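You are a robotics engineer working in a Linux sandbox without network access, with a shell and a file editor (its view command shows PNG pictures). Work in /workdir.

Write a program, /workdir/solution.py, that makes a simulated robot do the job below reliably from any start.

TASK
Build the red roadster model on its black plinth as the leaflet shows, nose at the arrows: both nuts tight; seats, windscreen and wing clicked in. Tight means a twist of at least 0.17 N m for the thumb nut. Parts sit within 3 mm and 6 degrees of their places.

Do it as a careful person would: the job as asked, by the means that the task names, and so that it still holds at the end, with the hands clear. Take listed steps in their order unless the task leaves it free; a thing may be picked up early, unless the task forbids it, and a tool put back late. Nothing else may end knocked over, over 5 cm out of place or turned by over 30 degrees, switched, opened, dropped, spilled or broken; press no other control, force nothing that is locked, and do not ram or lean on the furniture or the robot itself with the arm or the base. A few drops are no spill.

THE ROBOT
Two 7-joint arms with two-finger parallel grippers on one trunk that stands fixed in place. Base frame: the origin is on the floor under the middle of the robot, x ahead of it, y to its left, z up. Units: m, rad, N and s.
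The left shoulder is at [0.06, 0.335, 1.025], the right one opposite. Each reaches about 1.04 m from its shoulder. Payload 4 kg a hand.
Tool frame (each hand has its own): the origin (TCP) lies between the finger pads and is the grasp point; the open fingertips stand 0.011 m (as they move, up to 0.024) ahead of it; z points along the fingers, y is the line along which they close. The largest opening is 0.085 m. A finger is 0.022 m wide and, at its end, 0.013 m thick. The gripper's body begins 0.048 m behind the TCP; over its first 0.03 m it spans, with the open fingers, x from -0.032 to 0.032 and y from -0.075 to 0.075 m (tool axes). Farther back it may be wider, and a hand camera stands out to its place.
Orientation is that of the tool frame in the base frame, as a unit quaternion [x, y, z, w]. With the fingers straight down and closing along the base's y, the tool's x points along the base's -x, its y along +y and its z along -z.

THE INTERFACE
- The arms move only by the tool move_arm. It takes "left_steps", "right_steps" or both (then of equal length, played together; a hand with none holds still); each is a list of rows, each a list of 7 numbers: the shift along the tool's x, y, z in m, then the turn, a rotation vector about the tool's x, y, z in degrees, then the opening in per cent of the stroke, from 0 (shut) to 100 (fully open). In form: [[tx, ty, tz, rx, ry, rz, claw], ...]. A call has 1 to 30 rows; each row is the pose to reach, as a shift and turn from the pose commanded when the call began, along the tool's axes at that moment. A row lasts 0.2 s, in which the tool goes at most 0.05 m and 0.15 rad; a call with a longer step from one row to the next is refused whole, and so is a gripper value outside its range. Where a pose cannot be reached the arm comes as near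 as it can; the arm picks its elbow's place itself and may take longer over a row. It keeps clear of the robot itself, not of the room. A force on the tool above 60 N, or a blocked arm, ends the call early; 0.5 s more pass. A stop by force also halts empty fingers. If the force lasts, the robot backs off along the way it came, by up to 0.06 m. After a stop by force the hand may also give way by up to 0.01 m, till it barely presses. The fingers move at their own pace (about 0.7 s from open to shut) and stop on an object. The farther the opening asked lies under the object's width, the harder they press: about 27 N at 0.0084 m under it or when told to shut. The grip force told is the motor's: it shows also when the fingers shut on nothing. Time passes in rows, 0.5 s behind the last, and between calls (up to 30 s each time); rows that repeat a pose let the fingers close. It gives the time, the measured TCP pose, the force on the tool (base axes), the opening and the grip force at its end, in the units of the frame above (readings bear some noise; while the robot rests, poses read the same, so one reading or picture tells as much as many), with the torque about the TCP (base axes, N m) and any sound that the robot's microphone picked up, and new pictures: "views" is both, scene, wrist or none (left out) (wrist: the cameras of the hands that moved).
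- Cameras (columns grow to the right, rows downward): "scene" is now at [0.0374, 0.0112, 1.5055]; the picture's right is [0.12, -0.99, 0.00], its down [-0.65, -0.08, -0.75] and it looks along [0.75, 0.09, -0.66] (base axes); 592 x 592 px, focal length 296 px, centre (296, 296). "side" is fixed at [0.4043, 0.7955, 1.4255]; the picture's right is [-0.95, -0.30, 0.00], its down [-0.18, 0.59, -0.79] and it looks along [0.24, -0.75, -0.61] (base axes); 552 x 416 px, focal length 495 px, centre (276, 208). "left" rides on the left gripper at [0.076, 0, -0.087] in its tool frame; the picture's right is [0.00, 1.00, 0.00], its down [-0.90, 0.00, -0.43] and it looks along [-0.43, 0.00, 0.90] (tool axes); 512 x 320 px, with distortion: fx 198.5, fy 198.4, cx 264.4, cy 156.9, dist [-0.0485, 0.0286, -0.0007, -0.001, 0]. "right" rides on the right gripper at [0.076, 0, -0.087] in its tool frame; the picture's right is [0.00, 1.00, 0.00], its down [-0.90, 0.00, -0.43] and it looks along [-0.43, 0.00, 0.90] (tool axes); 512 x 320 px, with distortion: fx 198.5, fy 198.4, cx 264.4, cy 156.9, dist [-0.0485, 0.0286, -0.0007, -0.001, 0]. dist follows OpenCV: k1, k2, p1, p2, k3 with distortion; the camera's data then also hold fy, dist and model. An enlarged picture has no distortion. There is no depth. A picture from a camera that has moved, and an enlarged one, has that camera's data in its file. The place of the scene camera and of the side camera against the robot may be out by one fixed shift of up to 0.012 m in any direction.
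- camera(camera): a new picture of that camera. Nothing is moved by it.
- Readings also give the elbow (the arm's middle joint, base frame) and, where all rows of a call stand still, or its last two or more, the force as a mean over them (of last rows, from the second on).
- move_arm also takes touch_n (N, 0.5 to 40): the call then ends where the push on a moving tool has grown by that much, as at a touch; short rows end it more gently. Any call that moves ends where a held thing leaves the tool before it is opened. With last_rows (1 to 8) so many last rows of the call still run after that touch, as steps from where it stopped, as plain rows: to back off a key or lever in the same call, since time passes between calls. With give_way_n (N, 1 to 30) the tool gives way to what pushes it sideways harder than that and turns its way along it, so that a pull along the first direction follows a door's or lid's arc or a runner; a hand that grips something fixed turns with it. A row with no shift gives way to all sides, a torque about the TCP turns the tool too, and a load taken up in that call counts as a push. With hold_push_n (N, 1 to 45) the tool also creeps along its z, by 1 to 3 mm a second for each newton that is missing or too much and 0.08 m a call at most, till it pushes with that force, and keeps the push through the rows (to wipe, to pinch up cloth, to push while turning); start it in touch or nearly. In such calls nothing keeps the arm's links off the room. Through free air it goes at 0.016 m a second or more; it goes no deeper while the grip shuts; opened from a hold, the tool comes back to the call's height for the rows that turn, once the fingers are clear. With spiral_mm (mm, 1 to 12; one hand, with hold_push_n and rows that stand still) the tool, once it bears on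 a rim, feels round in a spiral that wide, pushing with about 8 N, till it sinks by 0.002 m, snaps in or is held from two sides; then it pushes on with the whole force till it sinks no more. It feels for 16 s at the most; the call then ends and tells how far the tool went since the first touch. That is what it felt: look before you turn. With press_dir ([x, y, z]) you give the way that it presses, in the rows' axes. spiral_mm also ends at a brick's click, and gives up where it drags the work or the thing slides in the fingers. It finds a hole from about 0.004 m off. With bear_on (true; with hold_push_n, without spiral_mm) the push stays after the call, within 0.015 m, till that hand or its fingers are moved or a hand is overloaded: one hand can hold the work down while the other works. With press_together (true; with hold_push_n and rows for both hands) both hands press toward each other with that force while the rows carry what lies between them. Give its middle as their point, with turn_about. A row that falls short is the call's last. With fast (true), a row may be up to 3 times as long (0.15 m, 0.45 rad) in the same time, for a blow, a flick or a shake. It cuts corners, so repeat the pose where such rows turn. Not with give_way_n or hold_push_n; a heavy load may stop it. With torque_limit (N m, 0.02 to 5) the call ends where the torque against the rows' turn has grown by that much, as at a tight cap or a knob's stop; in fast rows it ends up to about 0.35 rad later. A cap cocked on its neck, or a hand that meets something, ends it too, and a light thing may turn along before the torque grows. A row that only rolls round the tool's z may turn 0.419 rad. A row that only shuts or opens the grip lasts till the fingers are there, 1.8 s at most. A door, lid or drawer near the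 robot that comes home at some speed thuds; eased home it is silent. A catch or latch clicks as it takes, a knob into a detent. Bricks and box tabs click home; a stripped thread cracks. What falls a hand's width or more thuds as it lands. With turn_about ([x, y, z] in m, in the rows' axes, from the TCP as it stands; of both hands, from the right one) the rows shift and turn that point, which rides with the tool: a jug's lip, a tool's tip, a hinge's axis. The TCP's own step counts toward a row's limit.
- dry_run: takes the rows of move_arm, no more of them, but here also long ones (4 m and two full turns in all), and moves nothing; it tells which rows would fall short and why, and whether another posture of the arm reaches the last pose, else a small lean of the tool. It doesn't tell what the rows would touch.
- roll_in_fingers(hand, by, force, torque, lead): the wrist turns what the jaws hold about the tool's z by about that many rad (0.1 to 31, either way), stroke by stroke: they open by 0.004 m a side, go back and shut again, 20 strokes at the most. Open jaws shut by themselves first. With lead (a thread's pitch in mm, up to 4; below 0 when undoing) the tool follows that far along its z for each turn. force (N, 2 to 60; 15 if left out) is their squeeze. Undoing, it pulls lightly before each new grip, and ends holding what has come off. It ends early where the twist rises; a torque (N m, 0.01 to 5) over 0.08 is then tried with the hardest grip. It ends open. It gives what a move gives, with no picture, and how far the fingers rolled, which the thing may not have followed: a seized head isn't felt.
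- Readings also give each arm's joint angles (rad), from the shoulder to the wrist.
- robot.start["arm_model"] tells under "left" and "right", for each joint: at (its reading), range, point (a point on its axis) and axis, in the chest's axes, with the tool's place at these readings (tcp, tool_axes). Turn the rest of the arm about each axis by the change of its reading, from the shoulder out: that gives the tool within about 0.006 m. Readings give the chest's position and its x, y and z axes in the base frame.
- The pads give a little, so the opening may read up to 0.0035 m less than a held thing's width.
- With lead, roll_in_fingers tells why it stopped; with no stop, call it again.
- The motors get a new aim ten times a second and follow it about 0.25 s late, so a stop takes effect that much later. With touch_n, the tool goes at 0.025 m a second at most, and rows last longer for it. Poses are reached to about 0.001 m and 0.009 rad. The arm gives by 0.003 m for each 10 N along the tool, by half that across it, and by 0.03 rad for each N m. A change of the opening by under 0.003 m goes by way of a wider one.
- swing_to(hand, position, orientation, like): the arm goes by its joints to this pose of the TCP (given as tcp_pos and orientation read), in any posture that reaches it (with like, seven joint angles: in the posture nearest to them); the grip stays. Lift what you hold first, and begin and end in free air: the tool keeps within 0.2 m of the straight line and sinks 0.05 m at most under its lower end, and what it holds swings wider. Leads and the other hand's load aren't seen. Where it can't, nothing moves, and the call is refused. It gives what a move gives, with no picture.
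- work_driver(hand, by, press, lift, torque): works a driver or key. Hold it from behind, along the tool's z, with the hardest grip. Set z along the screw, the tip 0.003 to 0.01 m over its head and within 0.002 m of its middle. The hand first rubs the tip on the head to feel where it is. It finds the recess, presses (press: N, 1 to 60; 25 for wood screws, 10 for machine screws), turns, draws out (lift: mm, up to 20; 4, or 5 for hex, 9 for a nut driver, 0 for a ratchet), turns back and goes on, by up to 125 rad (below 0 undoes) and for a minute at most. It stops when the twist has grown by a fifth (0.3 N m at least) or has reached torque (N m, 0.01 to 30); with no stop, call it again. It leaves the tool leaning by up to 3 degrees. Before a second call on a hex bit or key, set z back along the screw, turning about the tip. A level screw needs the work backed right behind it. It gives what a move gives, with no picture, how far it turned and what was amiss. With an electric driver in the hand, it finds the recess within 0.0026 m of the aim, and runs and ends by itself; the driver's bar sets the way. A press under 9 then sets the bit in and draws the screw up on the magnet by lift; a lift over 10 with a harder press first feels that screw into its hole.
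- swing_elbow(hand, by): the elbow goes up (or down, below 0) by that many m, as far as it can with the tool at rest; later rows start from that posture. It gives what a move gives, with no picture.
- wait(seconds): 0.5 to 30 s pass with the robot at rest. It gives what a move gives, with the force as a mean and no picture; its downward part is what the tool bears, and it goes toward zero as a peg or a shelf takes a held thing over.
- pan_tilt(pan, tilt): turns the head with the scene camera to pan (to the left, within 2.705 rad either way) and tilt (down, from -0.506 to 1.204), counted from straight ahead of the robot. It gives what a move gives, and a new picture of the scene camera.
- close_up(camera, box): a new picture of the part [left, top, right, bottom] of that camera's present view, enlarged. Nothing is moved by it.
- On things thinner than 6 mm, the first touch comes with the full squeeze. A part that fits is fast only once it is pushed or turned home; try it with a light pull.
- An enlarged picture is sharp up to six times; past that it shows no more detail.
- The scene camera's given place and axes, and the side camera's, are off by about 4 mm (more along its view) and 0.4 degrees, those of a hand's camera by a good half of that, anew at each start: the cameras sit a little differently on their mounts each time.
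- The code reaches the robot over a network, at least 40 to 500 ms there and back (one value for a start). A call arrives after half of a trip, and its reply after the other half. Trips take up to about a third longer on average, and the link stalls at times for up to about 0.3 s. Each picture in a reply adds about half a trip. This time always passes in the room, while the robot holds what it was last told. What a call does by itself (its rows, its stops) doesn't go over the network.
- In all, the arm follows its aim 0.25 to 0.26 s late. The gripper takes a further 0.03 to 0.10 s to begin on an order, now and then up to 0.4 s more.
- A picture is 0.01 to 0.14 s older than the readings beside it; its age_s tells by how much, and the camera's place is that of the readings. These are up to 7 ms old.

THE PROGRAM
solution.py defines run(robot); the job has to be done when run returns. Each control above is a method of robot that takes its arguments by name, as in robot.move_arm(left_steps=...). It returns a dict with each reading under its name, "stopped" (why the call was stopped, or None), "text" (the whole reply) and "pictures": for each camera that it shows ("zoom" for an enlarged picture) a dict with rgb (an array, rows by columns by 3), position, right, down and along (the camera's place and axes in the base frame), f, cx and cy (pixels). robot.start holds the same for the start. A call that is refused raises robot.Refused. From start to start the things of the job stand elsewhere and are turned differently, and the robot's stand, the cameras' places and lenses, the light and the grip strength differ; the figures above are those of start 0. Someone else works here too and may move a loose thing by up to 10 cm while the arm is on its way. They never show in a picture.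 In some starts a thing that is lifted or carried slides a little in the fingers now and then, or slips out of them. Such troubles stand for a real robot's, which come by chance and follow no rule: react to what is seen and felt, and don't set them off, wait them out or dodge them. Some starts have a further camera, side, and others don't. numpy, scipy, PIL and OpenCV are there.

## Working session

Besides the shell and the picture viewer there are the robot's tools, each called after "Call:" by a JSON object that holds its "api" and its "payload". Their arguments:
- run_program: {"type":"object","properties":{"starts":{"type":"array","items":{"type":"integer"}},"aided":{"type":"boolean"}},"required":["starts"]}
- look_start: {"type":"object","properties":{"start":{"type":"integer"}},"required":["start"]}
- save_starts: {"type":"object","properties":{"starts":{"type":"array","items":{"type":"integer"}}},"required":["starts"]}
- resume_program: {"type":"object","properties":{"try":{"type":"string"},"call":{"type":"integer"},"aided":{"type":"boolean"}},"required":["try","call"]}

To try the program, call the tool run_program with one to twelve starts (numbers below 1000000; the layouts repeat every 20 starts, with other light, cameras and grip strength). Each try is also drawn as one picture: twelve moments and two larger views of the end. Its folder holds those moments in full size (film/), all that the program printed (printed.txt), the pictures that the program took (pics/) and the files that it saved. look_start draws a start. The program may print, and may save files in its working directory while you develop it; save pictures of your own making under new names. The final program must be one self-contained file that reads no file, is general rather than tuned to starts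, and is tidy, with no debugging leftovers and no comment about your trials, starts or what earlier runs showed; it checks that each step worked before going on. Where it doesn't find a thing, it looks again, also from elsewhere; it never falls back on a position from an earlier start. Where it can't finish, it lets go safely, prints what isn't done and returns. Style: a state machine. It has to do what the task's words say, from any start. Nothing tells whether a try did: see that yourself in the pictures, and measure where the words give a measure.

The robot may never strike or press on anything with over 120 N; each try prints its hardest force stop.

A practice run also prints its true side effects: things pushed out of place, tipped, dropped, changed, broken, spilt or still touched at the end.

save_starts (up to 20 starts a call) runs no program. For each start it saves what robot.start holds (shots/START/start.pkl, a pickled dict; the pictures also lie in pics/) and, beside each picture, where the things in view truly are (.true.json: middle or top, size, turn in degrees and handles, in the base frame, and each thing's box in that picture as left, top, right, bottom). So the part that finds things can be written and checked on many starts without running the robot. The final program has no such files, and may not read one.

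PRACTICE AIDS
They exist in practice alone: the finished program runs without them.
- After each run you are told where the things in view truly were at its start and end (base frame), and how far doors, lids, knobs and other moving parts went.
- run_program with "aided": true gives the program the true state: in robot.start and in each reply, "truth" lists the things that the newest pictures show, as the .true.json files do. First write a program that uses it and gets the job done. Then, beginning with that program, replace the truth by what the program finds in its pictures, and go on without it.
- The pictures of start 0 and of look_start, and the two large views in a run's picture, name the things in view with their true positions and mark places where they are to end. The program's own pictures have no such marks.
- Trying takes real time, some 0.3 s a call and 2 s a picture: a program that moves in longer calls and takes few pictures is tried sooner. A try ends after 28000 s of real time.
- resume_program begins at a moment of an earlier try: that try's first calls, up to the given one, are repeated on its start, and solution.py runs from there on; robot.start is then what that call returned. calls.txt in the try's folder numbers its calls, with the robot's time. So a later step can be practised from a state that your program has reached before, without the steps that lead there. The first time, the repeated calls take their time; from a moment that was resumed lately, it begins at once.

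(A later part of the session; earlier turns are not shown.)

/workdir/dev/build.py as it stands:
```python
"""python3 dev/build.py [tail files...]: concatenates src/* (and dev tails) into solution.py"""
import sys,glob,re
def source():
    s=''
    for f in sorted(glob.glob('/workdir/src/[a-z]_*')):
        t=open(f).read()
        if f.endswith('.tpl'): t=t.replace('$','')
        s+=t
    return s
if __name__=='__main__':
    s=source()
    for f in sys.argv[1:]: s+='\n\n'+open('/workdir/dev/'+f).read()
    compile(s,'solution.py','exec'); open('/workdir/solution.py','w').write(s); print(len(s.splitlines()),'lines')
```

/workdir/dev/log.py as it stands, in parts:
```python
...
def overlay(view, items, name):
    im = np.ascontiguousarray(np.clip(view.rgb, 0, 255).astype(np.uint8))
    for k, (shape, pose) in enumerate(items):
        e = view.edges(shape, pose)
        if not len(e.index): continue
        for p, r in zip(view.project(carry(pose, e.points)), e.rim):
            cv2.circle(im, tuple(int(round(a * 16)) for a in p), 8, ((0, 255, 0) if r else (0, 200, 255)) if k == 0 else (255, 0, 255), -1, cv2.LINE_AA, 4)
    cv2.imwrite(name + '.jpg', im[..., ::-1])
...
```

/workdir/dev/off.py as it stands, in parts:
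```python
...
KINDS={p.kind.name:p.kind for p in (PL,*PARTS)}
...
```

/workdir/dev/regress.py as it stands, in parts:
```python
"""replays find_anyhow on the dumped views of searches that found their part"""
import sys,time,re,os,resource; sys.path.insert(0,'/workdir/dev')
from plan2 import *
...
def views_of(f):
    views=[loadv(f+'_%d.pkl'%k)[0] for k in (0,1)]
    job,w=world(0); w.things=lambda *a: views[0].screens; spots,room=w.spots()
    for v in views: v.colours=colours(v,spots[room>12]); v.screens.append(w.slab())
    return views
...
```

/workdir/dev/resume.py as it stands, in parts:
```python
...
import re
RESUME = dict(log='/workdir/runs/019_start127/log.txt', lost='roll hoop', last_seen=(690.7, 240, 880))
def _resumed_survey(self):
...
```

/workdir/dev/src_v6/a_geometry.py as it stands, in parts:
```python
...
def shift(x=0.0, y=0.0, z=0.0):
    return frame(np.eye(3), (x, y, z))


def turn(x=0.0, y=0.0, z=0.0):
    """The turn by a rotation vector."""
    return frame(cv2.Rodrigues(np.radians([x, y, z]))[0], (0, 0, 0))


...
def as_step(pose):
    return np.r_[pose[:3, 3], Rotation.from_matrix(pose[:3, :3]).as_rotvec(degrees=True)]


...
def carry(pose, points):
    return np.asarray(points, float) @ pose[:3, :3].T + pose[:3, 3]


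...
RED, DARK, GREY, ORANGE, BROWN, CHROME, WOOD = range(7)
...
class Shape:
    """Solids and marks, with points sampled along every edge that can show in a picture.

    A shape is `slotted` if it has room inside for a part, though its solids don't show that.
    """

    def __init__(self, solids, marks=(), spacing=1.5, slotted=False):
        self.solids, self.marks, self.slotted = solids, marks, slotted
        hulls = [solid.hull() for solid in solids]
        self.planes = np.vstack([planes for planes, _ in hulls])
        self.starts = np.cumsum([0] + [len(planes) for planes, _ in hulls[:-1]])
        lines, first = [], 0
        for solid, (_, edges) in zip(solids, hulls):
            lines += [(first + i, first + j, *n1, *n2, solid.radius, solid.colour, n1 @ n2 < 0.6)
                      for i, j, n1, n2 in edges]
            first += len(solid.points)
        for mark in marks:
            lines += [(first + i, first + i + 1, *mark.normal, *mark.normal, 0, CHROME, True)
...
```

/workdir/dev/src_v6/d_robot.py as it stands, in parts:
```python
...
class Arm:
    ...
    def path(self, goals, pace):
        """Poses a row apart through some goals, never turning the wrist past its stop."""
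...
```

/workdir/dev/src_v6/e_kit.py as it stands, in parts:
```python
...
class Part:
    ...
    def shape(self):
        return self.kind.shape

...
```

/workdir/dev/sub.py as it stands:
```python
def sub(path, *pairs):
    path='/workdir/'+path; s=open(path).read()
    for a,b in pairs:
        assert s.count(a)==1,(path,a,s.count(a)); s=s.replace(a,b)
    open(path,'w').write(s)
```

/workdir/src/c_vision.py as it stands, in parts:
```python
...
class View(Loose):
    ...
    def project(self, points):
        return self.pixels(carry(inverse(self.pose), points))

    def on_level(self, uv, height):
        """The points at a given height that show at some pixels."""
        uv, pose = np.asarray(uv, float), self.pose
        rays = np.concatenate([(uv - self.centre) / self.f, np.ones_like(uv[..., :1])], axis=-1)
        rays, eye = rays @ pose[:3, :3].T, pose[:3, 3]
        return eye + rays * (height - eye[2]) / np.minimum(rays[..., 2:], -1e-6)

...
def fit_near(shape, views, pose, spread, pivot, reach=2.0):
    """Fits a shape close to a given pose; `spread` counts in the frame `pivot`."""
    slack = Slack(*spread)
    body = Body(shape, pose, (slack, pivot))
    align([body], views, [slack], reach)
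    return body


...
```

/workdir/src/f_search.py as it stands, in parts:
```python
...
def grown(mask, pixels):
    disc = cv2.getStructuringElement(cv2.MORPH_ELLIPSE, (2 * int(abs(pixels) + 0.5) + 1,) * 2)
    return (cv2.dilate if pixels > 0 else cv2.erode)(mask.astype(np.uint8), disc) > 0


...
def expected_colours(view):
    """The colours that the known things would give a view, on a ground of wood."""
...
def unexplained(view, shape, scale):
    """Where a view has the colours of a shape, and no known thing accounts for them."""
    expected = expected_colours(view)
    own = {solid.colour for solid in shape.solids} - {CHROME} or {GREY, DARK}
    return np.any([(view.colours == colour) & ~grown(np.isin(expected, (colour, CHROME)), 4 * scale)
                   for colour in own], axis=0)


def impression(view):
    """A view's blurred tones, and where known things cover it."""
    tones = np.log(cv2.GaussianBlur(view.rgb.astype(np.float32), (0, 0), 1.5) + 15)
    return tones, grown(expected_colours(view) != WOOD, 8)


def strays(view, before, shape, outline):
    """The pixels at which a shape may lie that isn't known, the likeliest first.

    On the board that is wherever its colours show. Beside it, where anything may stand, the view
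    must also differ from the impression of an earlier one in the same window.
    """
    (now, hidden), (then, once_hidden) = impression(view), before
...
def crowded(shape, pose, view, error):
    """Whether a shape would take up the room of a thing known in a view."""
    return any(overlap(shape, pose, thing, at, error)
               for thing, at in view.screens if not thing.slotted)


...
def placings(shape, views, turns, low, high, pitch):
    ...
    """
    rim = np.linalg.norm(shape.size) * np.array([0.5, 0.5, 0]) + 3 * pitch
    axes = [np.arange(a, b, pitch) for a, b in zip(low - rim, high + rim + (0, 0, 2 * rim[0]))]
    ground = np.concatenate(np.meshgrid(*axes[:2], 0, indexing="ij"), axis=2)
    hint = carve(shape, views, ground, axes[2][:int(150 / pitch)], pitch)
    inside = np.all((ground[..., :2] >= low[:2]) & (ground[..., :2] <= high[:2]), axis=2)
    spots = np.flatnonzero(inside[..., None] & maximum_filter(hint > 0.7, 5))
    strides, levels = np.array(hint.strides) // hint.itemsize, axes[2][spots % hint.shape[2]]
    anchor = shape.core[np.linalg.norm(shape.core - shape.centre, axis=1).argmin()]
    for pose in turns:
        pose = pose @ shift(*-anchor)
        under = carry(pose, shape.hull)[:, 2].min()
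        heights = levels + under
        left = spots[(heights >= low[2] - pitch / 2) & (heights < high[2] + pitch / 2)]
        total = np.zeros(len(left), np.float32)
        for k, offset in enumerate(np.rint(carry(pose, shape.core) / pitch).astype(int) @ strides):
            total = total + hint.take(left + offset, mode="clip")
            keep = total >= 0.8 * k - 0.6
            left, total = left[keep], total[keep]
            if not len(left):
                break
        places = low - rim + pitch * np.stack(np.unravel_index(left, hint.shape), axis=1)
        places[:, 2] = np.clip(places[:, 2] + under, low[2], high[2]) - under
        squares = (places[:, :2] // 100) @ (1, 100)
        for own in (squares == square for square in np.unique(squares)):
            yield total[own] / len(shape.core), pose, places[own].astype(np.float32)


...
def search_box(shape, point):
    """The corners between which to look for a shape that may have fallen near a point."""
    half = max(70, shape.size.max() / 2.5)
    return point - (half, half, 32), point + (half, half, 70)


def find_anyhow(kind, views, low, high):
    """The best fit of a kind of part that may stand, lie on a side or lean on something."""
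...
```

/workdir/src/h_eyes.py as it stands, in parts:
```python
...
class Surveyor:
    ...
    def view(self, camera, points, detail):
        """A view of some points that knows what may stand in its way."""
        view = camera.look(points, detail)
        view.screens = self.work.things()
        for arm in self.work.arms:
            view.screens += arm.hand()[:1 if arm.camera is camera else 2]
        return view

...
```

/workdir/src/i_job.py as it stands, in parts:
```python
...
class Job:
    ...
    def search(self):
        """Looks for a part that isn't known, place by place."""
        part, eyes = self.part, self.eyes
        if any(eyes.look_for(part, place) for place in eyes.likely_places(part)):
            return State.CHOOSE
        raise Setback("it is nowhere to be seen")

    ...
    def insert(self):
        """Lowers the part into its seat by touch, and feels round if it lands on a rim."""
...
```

View /workdir/runs/021_start127/film.png

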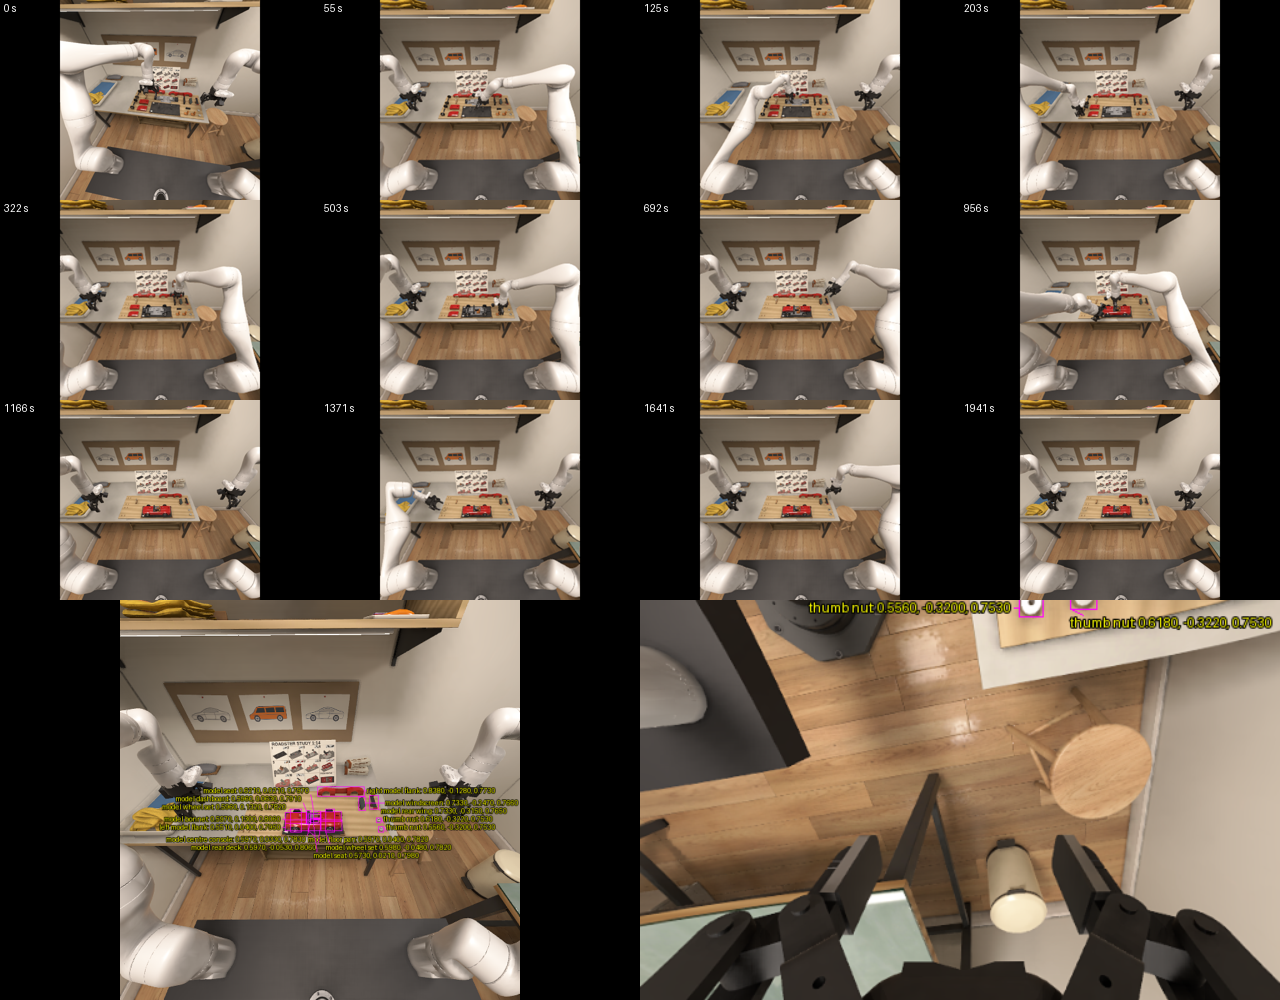

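```bash
cd /workdir/runs/021_start127; ls f00[2378]* ; python3 - <<'E'
import cv2,numpy as np
ims=[cv2.imread(f) for f in ['f003_roll_hoop_search_0.jpg','f003_roll_hoop_search_1.jpg','f008_roll_hoop_search_0.jpg','f008_roll_hoop_search_1.jpg']]
print([i.shape for i in ims])
ims=[cv2.resize(i,(800,int(i.shape[0]*800/i.shape[1]))) for i in ims]
h=max(i.shape[0] for i in ims); ims=[np.pad(i,((0,h-i.shape[0]),(0,0),(0,0))) for i in ims]
cv2.imwrite('/tmp/m.png',np.vstack([np.hstack(ims[:2]),np.hstack(ims[2:])]))
E
```

```text
f002_roll_hoop_search_0.jpg
f002_roll_hoop_search_0.pkl
f002_roll_hoop_search_1.jpg
f002_roll_hoop_search_1.pkl
f003_roll_hoop_search_0.jpg
f003_roll_hoop_search_1.jpg
f007_roll_hoop_search_0.jpg
f007_roll_hoop_search_0.pkl
f007_roll_hoop_search_1.jpg
f007_roll_hoop_search_1.pkl
f008_roll_hoop_search_0.jpg
f008_roll_hoop_search_1.jpg
[(622, 996, 3), (622, 997, 3), (624, 998, 3), (620, 995, 3)]
```

View /tmp/m.png

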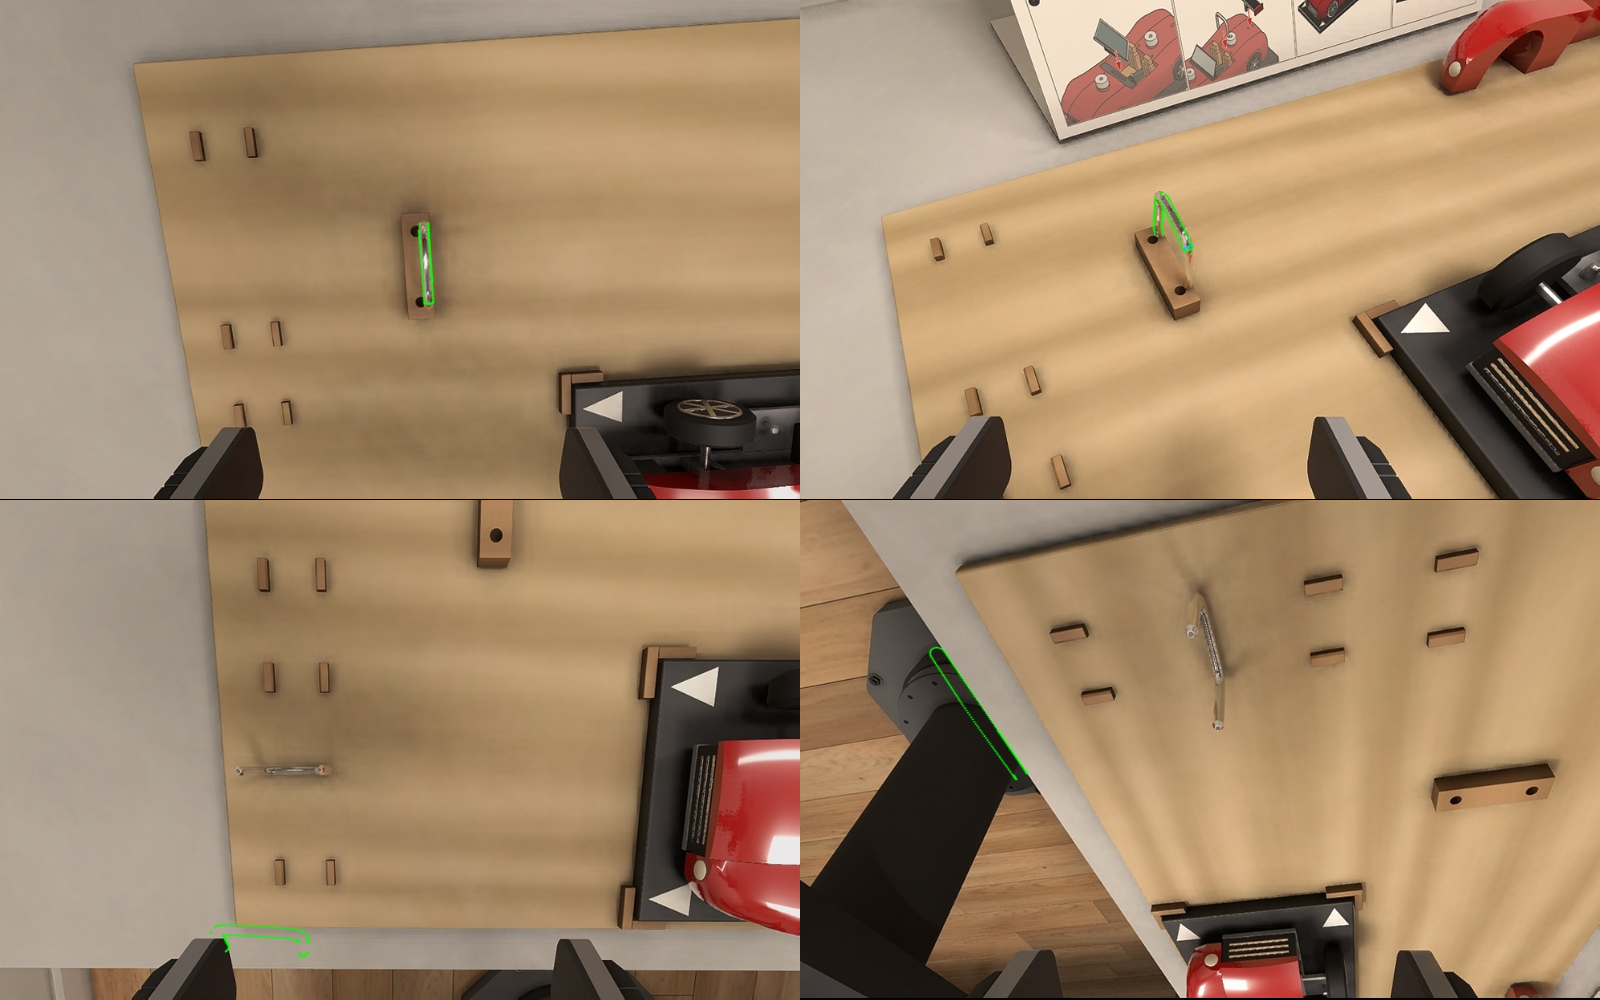

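```bash
cd /workdir; grep -n -A12 "def hoop_shape" src/b_parts.py; grep -n -A6 "def hoop_stand_shape" src/b_parts.py; grep -n "CHROME" src/b_parts.py | sed -n 1,40p | cut -c1-140; cat > /tmp/h1.py <<'E'
import sys; sys.path.insert(0,'/workdir/dev')
from regress import *
k=KINDS['roll hoop']; sh=k.shape
ims=[]
for f,guess in (('f002',[shift(x,y,z)@turn(z=90)@turn(y=l) for x in (746,) for y in (283,285) for z in (784,788) for l in (-5,0,5)]),('f007',[shift(611,397,750.4)@turn(z=a)@turn(x=180) for a in (0,3,-3)])):
    views=views_of('/workdir/runs/021_start127/%s_roll_hoop_search'%f)
    best=None
    for g in guess:
        for reach in (5,2):
            fit=fit_near(sh,views,g,(4,4,4,6,6,6),g@shift(*sh.centre),reach); g=fit.pose
        if best is None or fit.worth>best.worth: best=fit
    print(f,'%.2f/%d'%(best.score,best.count),as_step(best.pose))
    for n,v in enumerate(views):
        overlay(v,[(sh,best.pose)],'/tmp/o.png'); c=v.project(carry(best.pose,sh.centre)).astype(int)
        cut=lambda im: cv2.resize(im[c[1]-90:c[1]+90,c[0]-90:c[0]+90],(400,400),interpolation=cv2.INTER_NEAREST)
        pal=np.uint8([(0,0,255),(0,0,0),(200,200,200),(0,128,255),(30,60,120),(255,255,255),(120,190,230)])
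        ims.append(np.vstack([cut(np.clip(v.rgb,0,255).astype(np.uint8)[...,::-1]),cut(cv2.imread('/tmp/o.png')),cut(pal[v.colours])]))
cv2.imwrite('/tmp/m.png',np.hstack(ims))
E
python3 /tmp/h1.py
```

```text
192:def hoop_shape():
193-    """The origin is in the middle of the top bar."""
194-    half, radius = 20.05, 8.35
195-    quarter = [(half - radius * (1 - np.sin(a)), -radius * (1 - np.cos(a)))
196-               for a in np.linspace(0, np.pi / 2, 5)] + [(half, -35.2)]
197-    path = [(0, -y, z) for y, z in quarter[::-1]] + [(0, y, z) for y, z in quarter]
198-    return Shape(tube(path, 2.35, CHROME), spacing=1.0)
199-
200-
201-def hoop_stand_shape():
202-    half, width, top, hole = 7.86, 29.95, 12.18, 20.12
203-    return Shape([box(-half, half, -width, width, 0, top, BROWN, 0.5)],
204-                 [Mark(circle((0, y, top), 2.9, n=16)) for y in (-hole, hole)], slotted=True)
201:def hoop_stand_shape():
202-    half, width, top, hole = 7.86, 29.95, 12.18, 20.12
203-    return Shape([box(-half, half, -width, width, 0, top, BROWN, 0.5)],
204-                 [Mark(circle((0, y, top), 2.9, n=16)) for y in (-hole, hole)], slotted=True)
205-
206-
207-def windscreen_stand_shape():
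14:                   lathe((x, 0, 0), 2, [(collar_top, shank), (56, shank)], CHROME),
15:                   lathe((x, 0, 0), 2, [(56, thread), (top - 1.5, thread), (top, 1.7)], CHROME)]
22:    return lathe((x, y, 0), 2, [(z0, radius), (z1 - 1.5, radius), (z1, radius - 1.3)], CHROME, 12)
57:    solids = [lathe((0, 0, 0), 1, [(-inner, 2.3), (inner, 2.3)], CHROME, 16),
79:    knob = lathe((4.5, 0, 23), 2, [(-2.1, 0.8), (-0.9, 2.1), (0.9, 2.1), (2.1, 0.8)], CHROME, 10)
198:    return Shape(tube(path, 2.35, CHROME), spacing=1.0)
f002 0.61/317 [749.4  284.16 793.08   4.7    5.3   89.87]
f007 0.56/441 [ 611.05  396.3   748.87 -179.67   -1.39    0.81]
```

View /tmp/m.png

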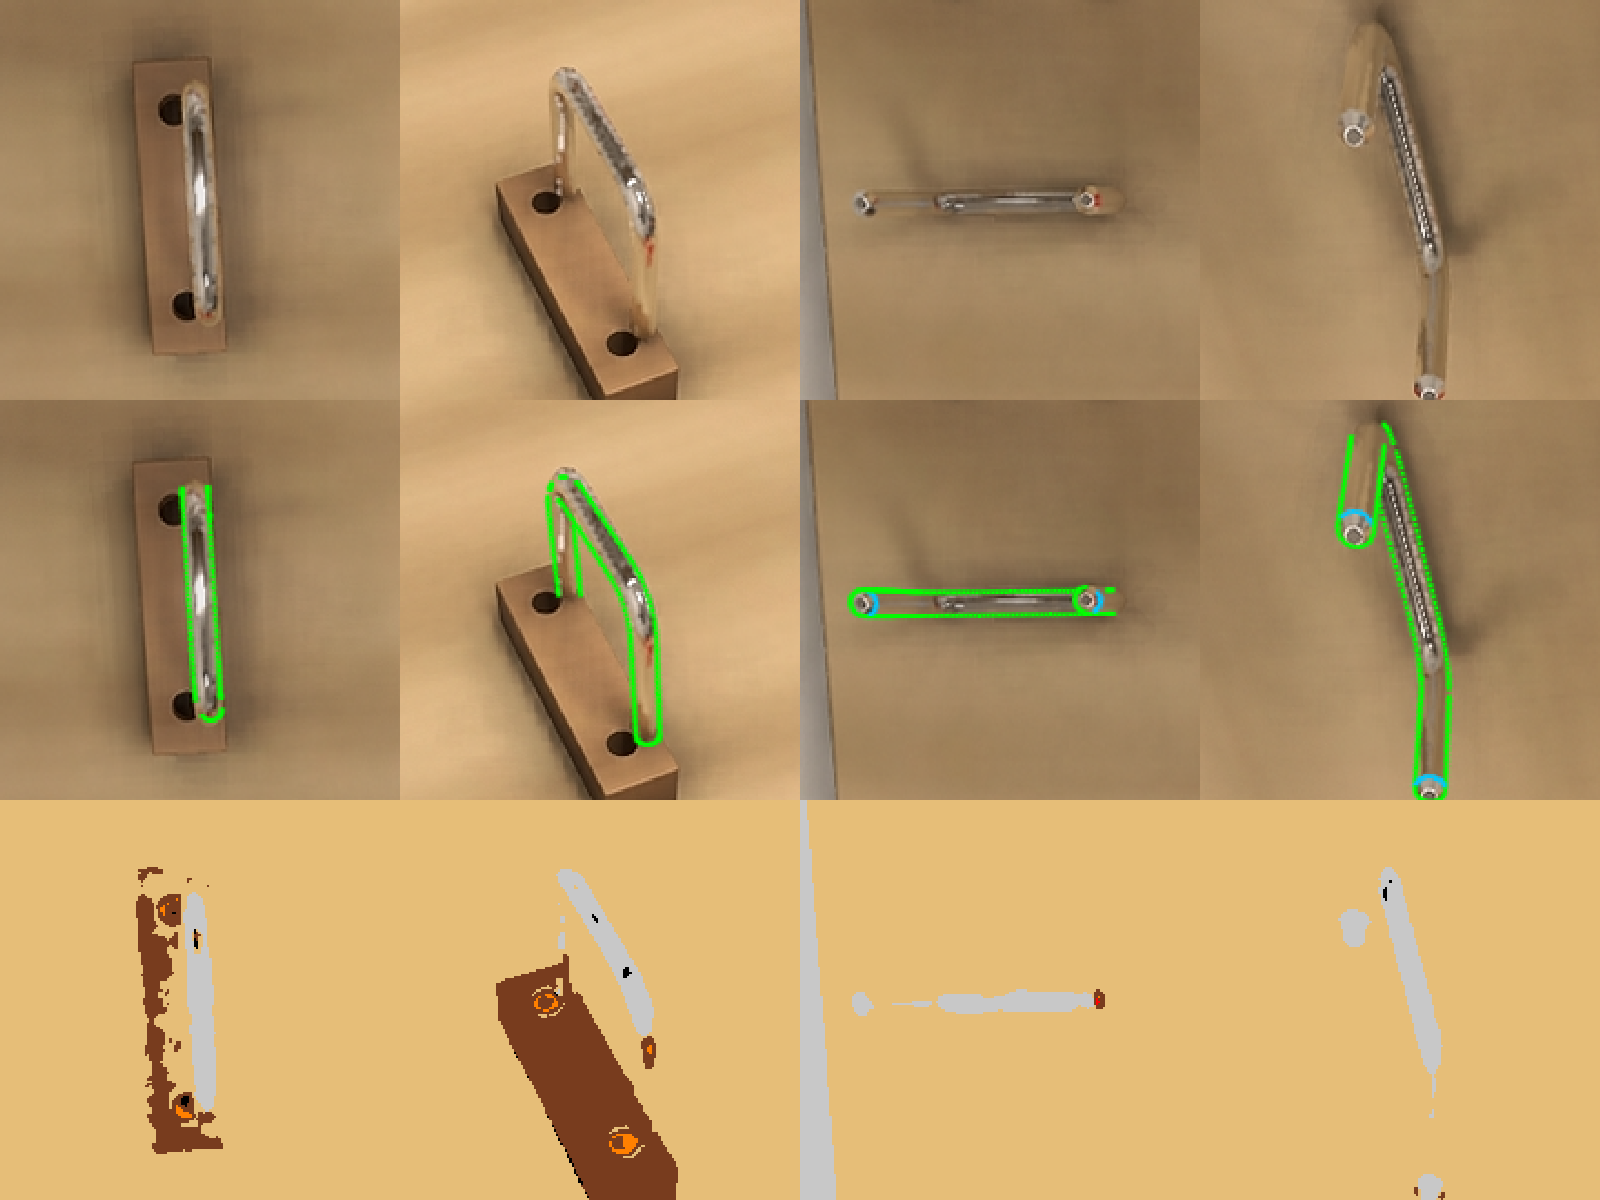

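```bash
cd /workdir; python3 - <<'E'
import sys; sys.path.insert(0,'/workdir/dev')
from sub import sub
sub('src/a_geometry.py',
('''        self.solids, self.marks, self.slotted = solids, marks, slotted
''','''        self.solids, self.marks, self.slotted = solids, marks, slotted
        self.paints = {solid.colour for solid in solids} - {CHROME}
'''),
('''    A shape is `slotted` if it has room inside for a part, though its solids don't show that.
''','''    A shape is `slotted` if an upright part has room in it, though its solids don't show that.
    Its `paints` are its colours; a bare chrome rod has none.
'''))
sub('src/f_search.py',
('''    """Where a view has the colours of a shape, and no known thing accounts for them."""
    expected = expected_colours(view)
    own = {solid.colour for solid in shape.solids} - {CHROME} or {GREY, DARK}
    return np.any([(view.colours == colour) & ~grown(np.isin(expected, (colour, CHROME)), 4 * scale)
                   for colour in own], axis=0)
''','''    """Where a view has the colours of a shape, and no known thing accounts for them.

    A chrome rod shows as a thin grey or dark streak.
    """
    expected = expected_colours(view)
    odd = np.any([(view.colours == colour) & ~grown(np.isin(expected, (colour, CHROME)), 4 * scale)
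                  for colour in shape.paints or (GREY, DARK)], axis=0)
    return odd if shape.paints else odd & ~grown(grown(odd, -6 * scale), 8 * scale)


def telling_core(shape, pose):
    """The core of a turned shape, but for where a chrome rod is so steep that it mirrors wood."""
    core = carry(pose, shape.core)
    if shape.paints:
        return core
    ways = core[:, None] - core
    lengths = np.linalg.norm(ways, axis=2)
    return core[~np.any((abs(lengths - 12) < 4) & (abs(ways[..., 2]) > 0.8 * lengths), axis=1)]
'''),
('''               for thing, at in view.screens if not thing.slotted)
''','''               for thing, at in view.screens if not (thing.slotted and pose[2, 2] > 0.8))
'''),
('''    anchor = shape.core[np.linalg.norm(shape.core - shape.centre, axis=1).argmin()]
    for pose in turns:
        pose = pose @ shift(*-anchor)
        under = carry(pose, shape.hull)[:, 2].min()
''','''    for pose in turns:
        core = telling_core(shape, pose)
        anchor = core[np.linalg.norm(core - carry(pose, shape.centre), axis=1).argmin()]
        pose = shift(*-anchor) @ pose
        under = carry(pose, shape.hull)[:, 2].min()
'''),
('''enumerate(np.rint(carry(pose, shape.core) / pitch).astype(int) @ strides):''','''enumerate(np.rint((core - anchor) / pitch).astype(int) @ strides):'''),
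('''total[own] / len(shape.core), pose''','''total[own] / len(core), pose'''))
E
awk 'length>100' src/*.py
cat > /tmp/h2.py <<'E'
import sys; sys.path.insert(0,'/workdir/dev')
from regress import *
k=KINDS['roll hoop']
fs=sorted(set(f[:-6] for f in glob.glob('/workdir/runs/0[12]*/f*hoop_search_1.pkl') if f[14:17]>='016'))
fs=[f for f in fs if '021' not in f[14:17] or f[28:31] in ('002','007')]
if len(sys.argv)>3: fs=[f for f in fs if re.search(sys.argv[3],f)]
for f in fs[int(sys.argv[1])::int(sys.argv[2])]:
    views=views_of(f)
    c=np.mean([v.on_level(v.limits/2,768.) for v in views],axis=0)
    low,high=search_box(k.shape,c); t0=time.time(); b=find_anyhow(k,views,low,high)
    print(f[14:],c[:2].round(),'%.2f/%d'%(b.score,b.count),carry(b.pose,k.shape.centre).round(1),'up',b.pose[:3,2].round(2),'%.0fs'%(time.time()-t0),flush=True)
E
(timeout 550 python3 /tmp/h2.py 0 2 > /tmp/r0.txt 2>&1 & timeout 550 python3 /tmp/h2.py 1 2 > /tmp/r1.txt 2>&1; wait); sort /tmp/r0.txt /tmp/r1.txt
```

```text
017_start112/f128_roll_hoop_search [759. 286.] 0.60/505 [797.3 315.  750.1] up [ 0.91 -0.41 -0.05] 50s
019_start124/f119_roll_hoop_search [725. 247.] 0.65/483 [673.5 245.2 749.4] up [ 0.68  0.73 -0.01] 44s
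019_start127/f115_roll_hoop_search [716. 219.] 0.00/0 [  0.    0.  -16.5] up [0. 0. 1.] 35s
019_start127/f117_roll_hoop_search [878. 207.] 0.42/386 [912.3 253.3 776.4] up [-0.44  0.49  0.75] 76s
019_start127/f119_roll_hoop_search [878. 207.] 0.37/423 [908.  168.3 785.3] up [-0.15  0.48 -0.86] 105s
019_start127/f121_roll_hoop_search [878. 207.] 0.37/423 [907.9 168.1 785.9] up [-0.14  0.48 -0.87] 122s
019_start127/f123_roll_hoop_search [879. 206.] 0.41/357 [913.8 253.9 773.6] up [-0.45  0.42  0.79] 87s
019_start127/f125_roll_hoop_search [879. 206.] 0.37/388 [908.9 168.2 792.5] up [-0.1   0.52 -0.85] 66s
019_start127/f127_roll_hoop_search [879. 207.] 0.37/428 [907.8 168.5 785.9] up [-0.16  0.46 -0.88] 66s
019_start127/f129_roll_hoop_search [879. 205.] 0.37/425 [907.3 169.2 787.1] up [-0.16  0.46 -0.87] 63s
019_start127/f131_roll_hoop_search [879. 206.] 0.37/338 [919.2 251.8 758.9] up [-0.47 -0.13  0.87] 70s
021_start127/f002_roll_hoop_search [749. 284.] 0.60/293 [747.1 284.7 776.5] up [ 0.02 -0.03  1.  ] 29s
021_start127/f007_roll_hoop_search [609. 346.] 0.53/384 [611.3 396.9 766.1] up [-0.01  0.1  -0.99] 27s
```

```bash
cd /workdir; python3 dev/build.py; awk 'length>100' solution.py; python3 -m pyflakes solution.py 2>&1 | head; python3 - <<'E'
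import ast,re,collections
s=open('/workdir/solution.py').read(); t=ast.parse(s)
names=collections.Counter(re.findall(r'[A-Za-z_][A-Za-z_0-9]*',s))
print('defined once:',[n.name for n in ast.walk(t) if isinstance(n,(ast.FunctionDef,ast.ClassDef)) and names[n.name]==1])
print('names once:',[n.id for n in ast.walk(t) if isinstance(n,ast.Name) and isinstance(n.ctx,ast.Store) and names[n.id]==1])
print('attrs once:',[n.attr for n in ast.walk(t) if isinstance(n,ast.Attribute) and isinstance(n.ctx,ast.Store) and names[n.attr]==1])
E
grep -n -i -E "start [0-9]|trial|debug|earlier run|truth|open\(|pickle|TODO|print\(" solution.py; grep -n "^ *#" solution.py | grep -v -- "-----"; (timeout 300 python3 dev/stock.py 020_start133 > /tmp/r0.txt 2>&1 & timeout 200 python3 dev/regress.py 0 1 '019_start1(21|23|30|28)|020|018_start203/f0[2-9]|017_start111' > /tmp/r1.txt 2>&1; wait); cat /tmp/r0.txt; echo; cat /tmp/r1.txt
```

```text
2492 lines
python3.13: No module named pyflakes
defined once: ['survey', 'choose', 'search', 'pass_on', 'insert', 'release', 'check', 'screw', 'refasten', 'inspect', 'recover', 'give_up']
names once: []
attrs once: []
2175:                print(f"{self.part.name}: {setback}")
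2182:        print("Not done: " + ", ".join(undone) if undone else "The roadster is built.")
24:# Poses
78:# Shapes
303:# The kit
425:    # x, underside, inner top, top, outermost y
545:# Pictures
825:# The robot
1097:# The parts, how they are held and where they belong
1304:# Finding things
1307:# Each colour, lit and shaded, against the board's wood: logs of lightness, red/green, blue/green.
1564:# The workplace
1831:# Looking
2149:# The job
imports 135
world 135
4
stitch now 0 peak 0 MB 1.1s rss 227
colours now 0 peak 0 MB 0.2s rss 228
find_upright now 0 peak 0 MB 54.0s rss 278
find_upright now 0 peak 0 MB 0.0s rss 278
(592, 2258, 3) rss 278
floor pan [743.2  39.6 763.5]; front wheel set [766.2 392.8 769.9]; rear wheel set [606.  392.5 769.9]; dashboard [ 733.7 -176.3  769.5]; centre console [ 629.4 -210.2  760.6]; left seat [ 559.6 -184.8  773.6]; right seat [ 559.7 -252.7  773.6]; bonnet [563.1 288.8 762.8]; rear deck [656.1 288.9 762.9]; front nut [ 618.2 -320.1  753.2]; rear nut [ 556.2 -319.9  753.2]; left flank [836.5 207.4 774.6]; right flank [ 838.7 -128.4  774.6]; windscreen [ 733.8 -246.1  766. ]; wing [ 733.5 -315.2  764.9]; roll hoop [746.5 289.1 767.8]; 
017_start111/f105_windscreen_search 0.85 -> 0.85 off 0.0 3s 173
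017_start114/f020_rear_wheel_set_search 0.88 -> 0.88 off 0.0 5s 250
018_start203/f024_rear_wheel_set_search 0.88 -> 0.88 off 0.0 6s 268
018_start203/f057_right_seat_search 0.82 -> 0.82 off 0.0 29s 268
018_start203/f068_bonnet_search 0.85 -> 0.85 off 0.0 8s 268
019_start121/f020_rear_wheel_set_search 0.82 -> 0.82 off 0.0 5s 277
019_start121/f024_rear_wheel_set_search 0.85 -> 0.85 off 0.0 5s 301
019_start121/f101_left_flank_search 0.61 -> 0.61 off 0.0 53s 318
019_start123/f063_rear_deck_search 0.85 -> 0.85 off 0.0 5s 329
019_start128/f114_windscreen_search 0.69 -> 0.85 off 5.1 3s 329
019_start128/f118_windscreen_search 0.68 -> 0.85 off 5.1 4s 329
019_start128/f121_windscreen_search 0.68 -> 0.85 off 4.9 3s 329
019_start128/f123_windscreen_search 0.67 -> 0.84 off 5.1 3s 329
019_start128/f128_windscreen_search 0.70 -> 0.86 off 5.0 3s 329
019_start130/f019_rear_wheel_set_search 0.86 -> 0.86 off 0.0 5s 329
019_start130/f094_left_flank_search 0.73 -> 0.73 off 0.0 10s 329
020_start127/f070_front_nut_search 0.79 -> 0.79 off 0.0 5s 330
020_start132/f012_front_wheel_set_search 0.89 -> 0.89 off 0.0 5s 330
020_start132/f066_rear_deck_search 0.89 -> 0.89 off 0.0 5s 330
020_start140/f012_front_wheel_set_search 0.91 -> 0.91 off 0.0 4s 330
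```

```bash
cd /workdir; sed -n 60,242p src/b_parts.py | grep -n -E '"""|#'; sed -n '/^def impression/,/^def board_outline/p' src/f_search.py
```

```text
32:    """A curved body panel from (x, height of its sides)."""
64:    """side is 1 for the left flank and -1 for the right one."""
67:    # x, underside, inner top, top, outermost y
105:    """A flat peg, bevelled at its lower end."""
112:    """The origin is under the sill, above the middle of the tab."""
125:    """The origin is on the top of the blade."""
134:    """The origin is in the middle of the top bar."""
159:    """How far the fingers' ends stand ahead of the TCP."""
165:    """The two fingers with their links, in the tool frame."""
179:    """The gripper's body with its camera and the wrist, in the tool frame."""
def impression(view):
    """A view's blurred tones, and where known things cover it."""
    tones = np.log(cv2.GaussianBlur(view.rgb.astype(np.float32), (0, 0), 1.5) + 15)
    return tones, grown(expected_colours(view) != WOOD, 8)


def strays(view, before, shape, outline):
    """The pixels at which a shape may lie that isn't known, the likeliest first.

    On the board that is wherever its colours show. Beside it, where anything may stand, the view
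    must also differ from the impression of an earlier one in the same window.
    """
    (now, hidden), (then, once_hidden) = impression(view), before
    changed = abs(now - then - np.median(now - then, axis=(0, 1))).max(axis=2) > 0.2
    board = np.zeros(hidden.shape, np.uint8)
    cv2.fillConvexPoly(board, view.project(outline).astype(np.int32), 1)
    odd = grown(board, -12) | (grown(grown(changed, -1), 1) & ~once_hidden)
    return patches(odd & unexplained(view, shape, 1.6) & ~hidden, shape.size.max() / 2)


def attitudes(shape, downs, turns=1, pitch=PITCH):
    """The turns that bring one of a shape's directions down, with any heading."""
    count = int(np.ceil(np.pi * shape.size.max() / (1.3 * pitch) / turns))
    tilts = [turn(*bend(down + (1e-4, 0, 0), -UP)) for down in np.array(downs, float)]
    headings = [turn(z=360 * k / count / turns) for k in range(count)]
    return (yaw @ tilt for tilt in tilts for yaw in headings)


def stable_sides(shape):
    """The directions that point down when a shape lies freely on a level."""
    planes = ConvexHull(shape.hull).equations
    normals, heights = planes[:, :3], -planes @ np.r_[shape.core.mean(axis=0), 1]
    lowest = np.where(normals @ normals.T > 0.85, heights, np.inf).argmin(axis=1)
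    return normals[lowest == np.arange(len(normals))]


def all_sides(count=300):
    z = np.linspace(-1, 1, count)
    around = np.arange(count) * np.pi * (3 - np.sqrt(5))
    return np.c_[np.sqrt(1 - z * z) * np.cos(around), np.sqrt(1 - z * z) * np.sin(around), z]


def crowded(shape, pose, view, error):
    """Whether a shape would take up the room of a thing known in a view."""
    return any(overlap(shape, pose, thing, at, error)
               for thing, at in view.screens if not (thing.slotted and pose[2, 2] > 0.8))


def carve(shape, views, ground, levels, pitch):
    """For a grid of points at some levels, how well the views allow a shape's colours there."""
    hint = np.zeros((*ground.shape[:2], len(levels)), np.float32)
    middle = ground.mean(axis=(0, 1)) + (levels[0] + 45) * UP
    for view in views:
        scale = view.f / np.linalg.norm(view.pose[:3, 3] - middle)
        blur = pitch * scale / 1.5
        own = grown(unexplained(view, shape, scale), blur).astype(np.float32)
        chart = np.where(grown(view.colours != WOOD, blur), own, -1) / 2
        for k, level in enumerate(levels):
            hint[..., k] += sample(chart, view.project(ground + level * UP))[..., 0] + 0.5
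    return hint / len(views)


def placings(shape, views, turns, low, high, pitch):
    """For each of some turns of a shape, the places at which its core keeps to its colours.

    Space is carved by these colours in all views. Yields, square by square of the board, the
    shares of the core that lie in what is left, the turn, and the places.
    """
    rim = np.linalg.norm(shape.size) * np.array([0.5, 0.5, 0]) + 3 * pitch
    axes = [np.arange(a, b, pitch) for a, b in zip(low - rim, high + rim + (0, 0, 2 * rim[0]))]
    ground = np.concatenate(np.meshgrid(*axes[:2], 0, indexing="ij"), axis=2)
    hint = carve(shape, views, ground, axes[2][:int(150 / pitch)], pitch)
    inside = np.all((ground[..., :2] >= low[:2]) & (ground[..., :2] <= high[:2]), axis=2)
    spots = np.flatnonzero(inside[..., None] & maximum_filter(hint > 0.7, 5))
    strides, levels = np.array(hint.strides) // hint.itemsize, axes[2][spots % hint.shape[2]]
    for pose in turns:
        core = telling_core(shape, pose)
        anchor = core[np.linalg.norm(core - carry(pose, shape.centre), axis=1).argmin()]
        pose = shift(*-anchor) @ pose
        under = carry(pose, shape.hull)[:, 2].min()
        heights = levels + under
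        left = spots[(heights >= low[2] - pitch / 2) & (heights < high[2] + pitch / 2)]
        total = np.zeros(len(left), np.float32)
        for k, offset in enumerate(np.rint((core - anchor) / pitch).astype(int) @ strides):
            total = total + hint.take(left + offset, mode="clip")
            keep = total >= 0.8 * k - 0.6
            left, total = left[keep], total[keep]
            if not len(left):
                break
        places = low - rim + pitch * np.stack(np.unravel_index(left, hint.shape), axis=1)
        places[:, 2] = np.clip(places[:, 2] + under, low[2], high[2]) - under
        squares = (places[:, :2] // 100) @ (1, 100)
        for own in (squares == square for square in np.unique(squares)):
            yield total[own] / len(core), pose, places[own].astype(np.float32)


def scan(shape, views, turns, low, high, count, pitch=PITCH):
    """The likeliest poses, by colours and then by edges, of a shape between two corners.

    The corners bound its middle on the level, and its underside in height.
    """
    groups, found, ratings = placings(shape, views, turns, low, high, pitch), [], []
    for shares, pose, places in heapq.nlargest(900, groups, key=lambda group: group[0].max()):
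        poses = np.tile(pose, (len(places), 1, 1))
        poses[:, :3, 3] += places
        middle, rating = poses[shares.argmax()], np.zeros(len(poses))
        for view in views:
            edges = view.edges(shape, middle, 150)
            if len(edges.index) >= 10:
                rating += view.rate(edges, middle, poses, pitch) / (edges.weight.sum() + 5)
        best = np.argsort(-rating * shares)[:10]
        found.append(poses[best])
        ratings.append((rating * shares)[best])
    best = distinct(np.vstack(found), np.concatenate(ratings), shape, 5 * count, 8) if found else []
    free = (pose for pose in best if not crowded(shape, pose, views[0], 2 * pitch))
    return itertools.islice(free, count)


def board_outline(view, plinth):
```

```bash
cd /workdir; python3 dev/build.py; rm -rf dev/src_v7; cp -r src dev/src_v7; md5sum solution.py; free -m
```

```text
2492 lines
d5cf39205933ea3cc1f8ca52967d4f84  solution.py
               total        used        free      shared  buff/cache   available
Mem:            3987         420        3428          13         403        3566
Swap:              0           0           0
```

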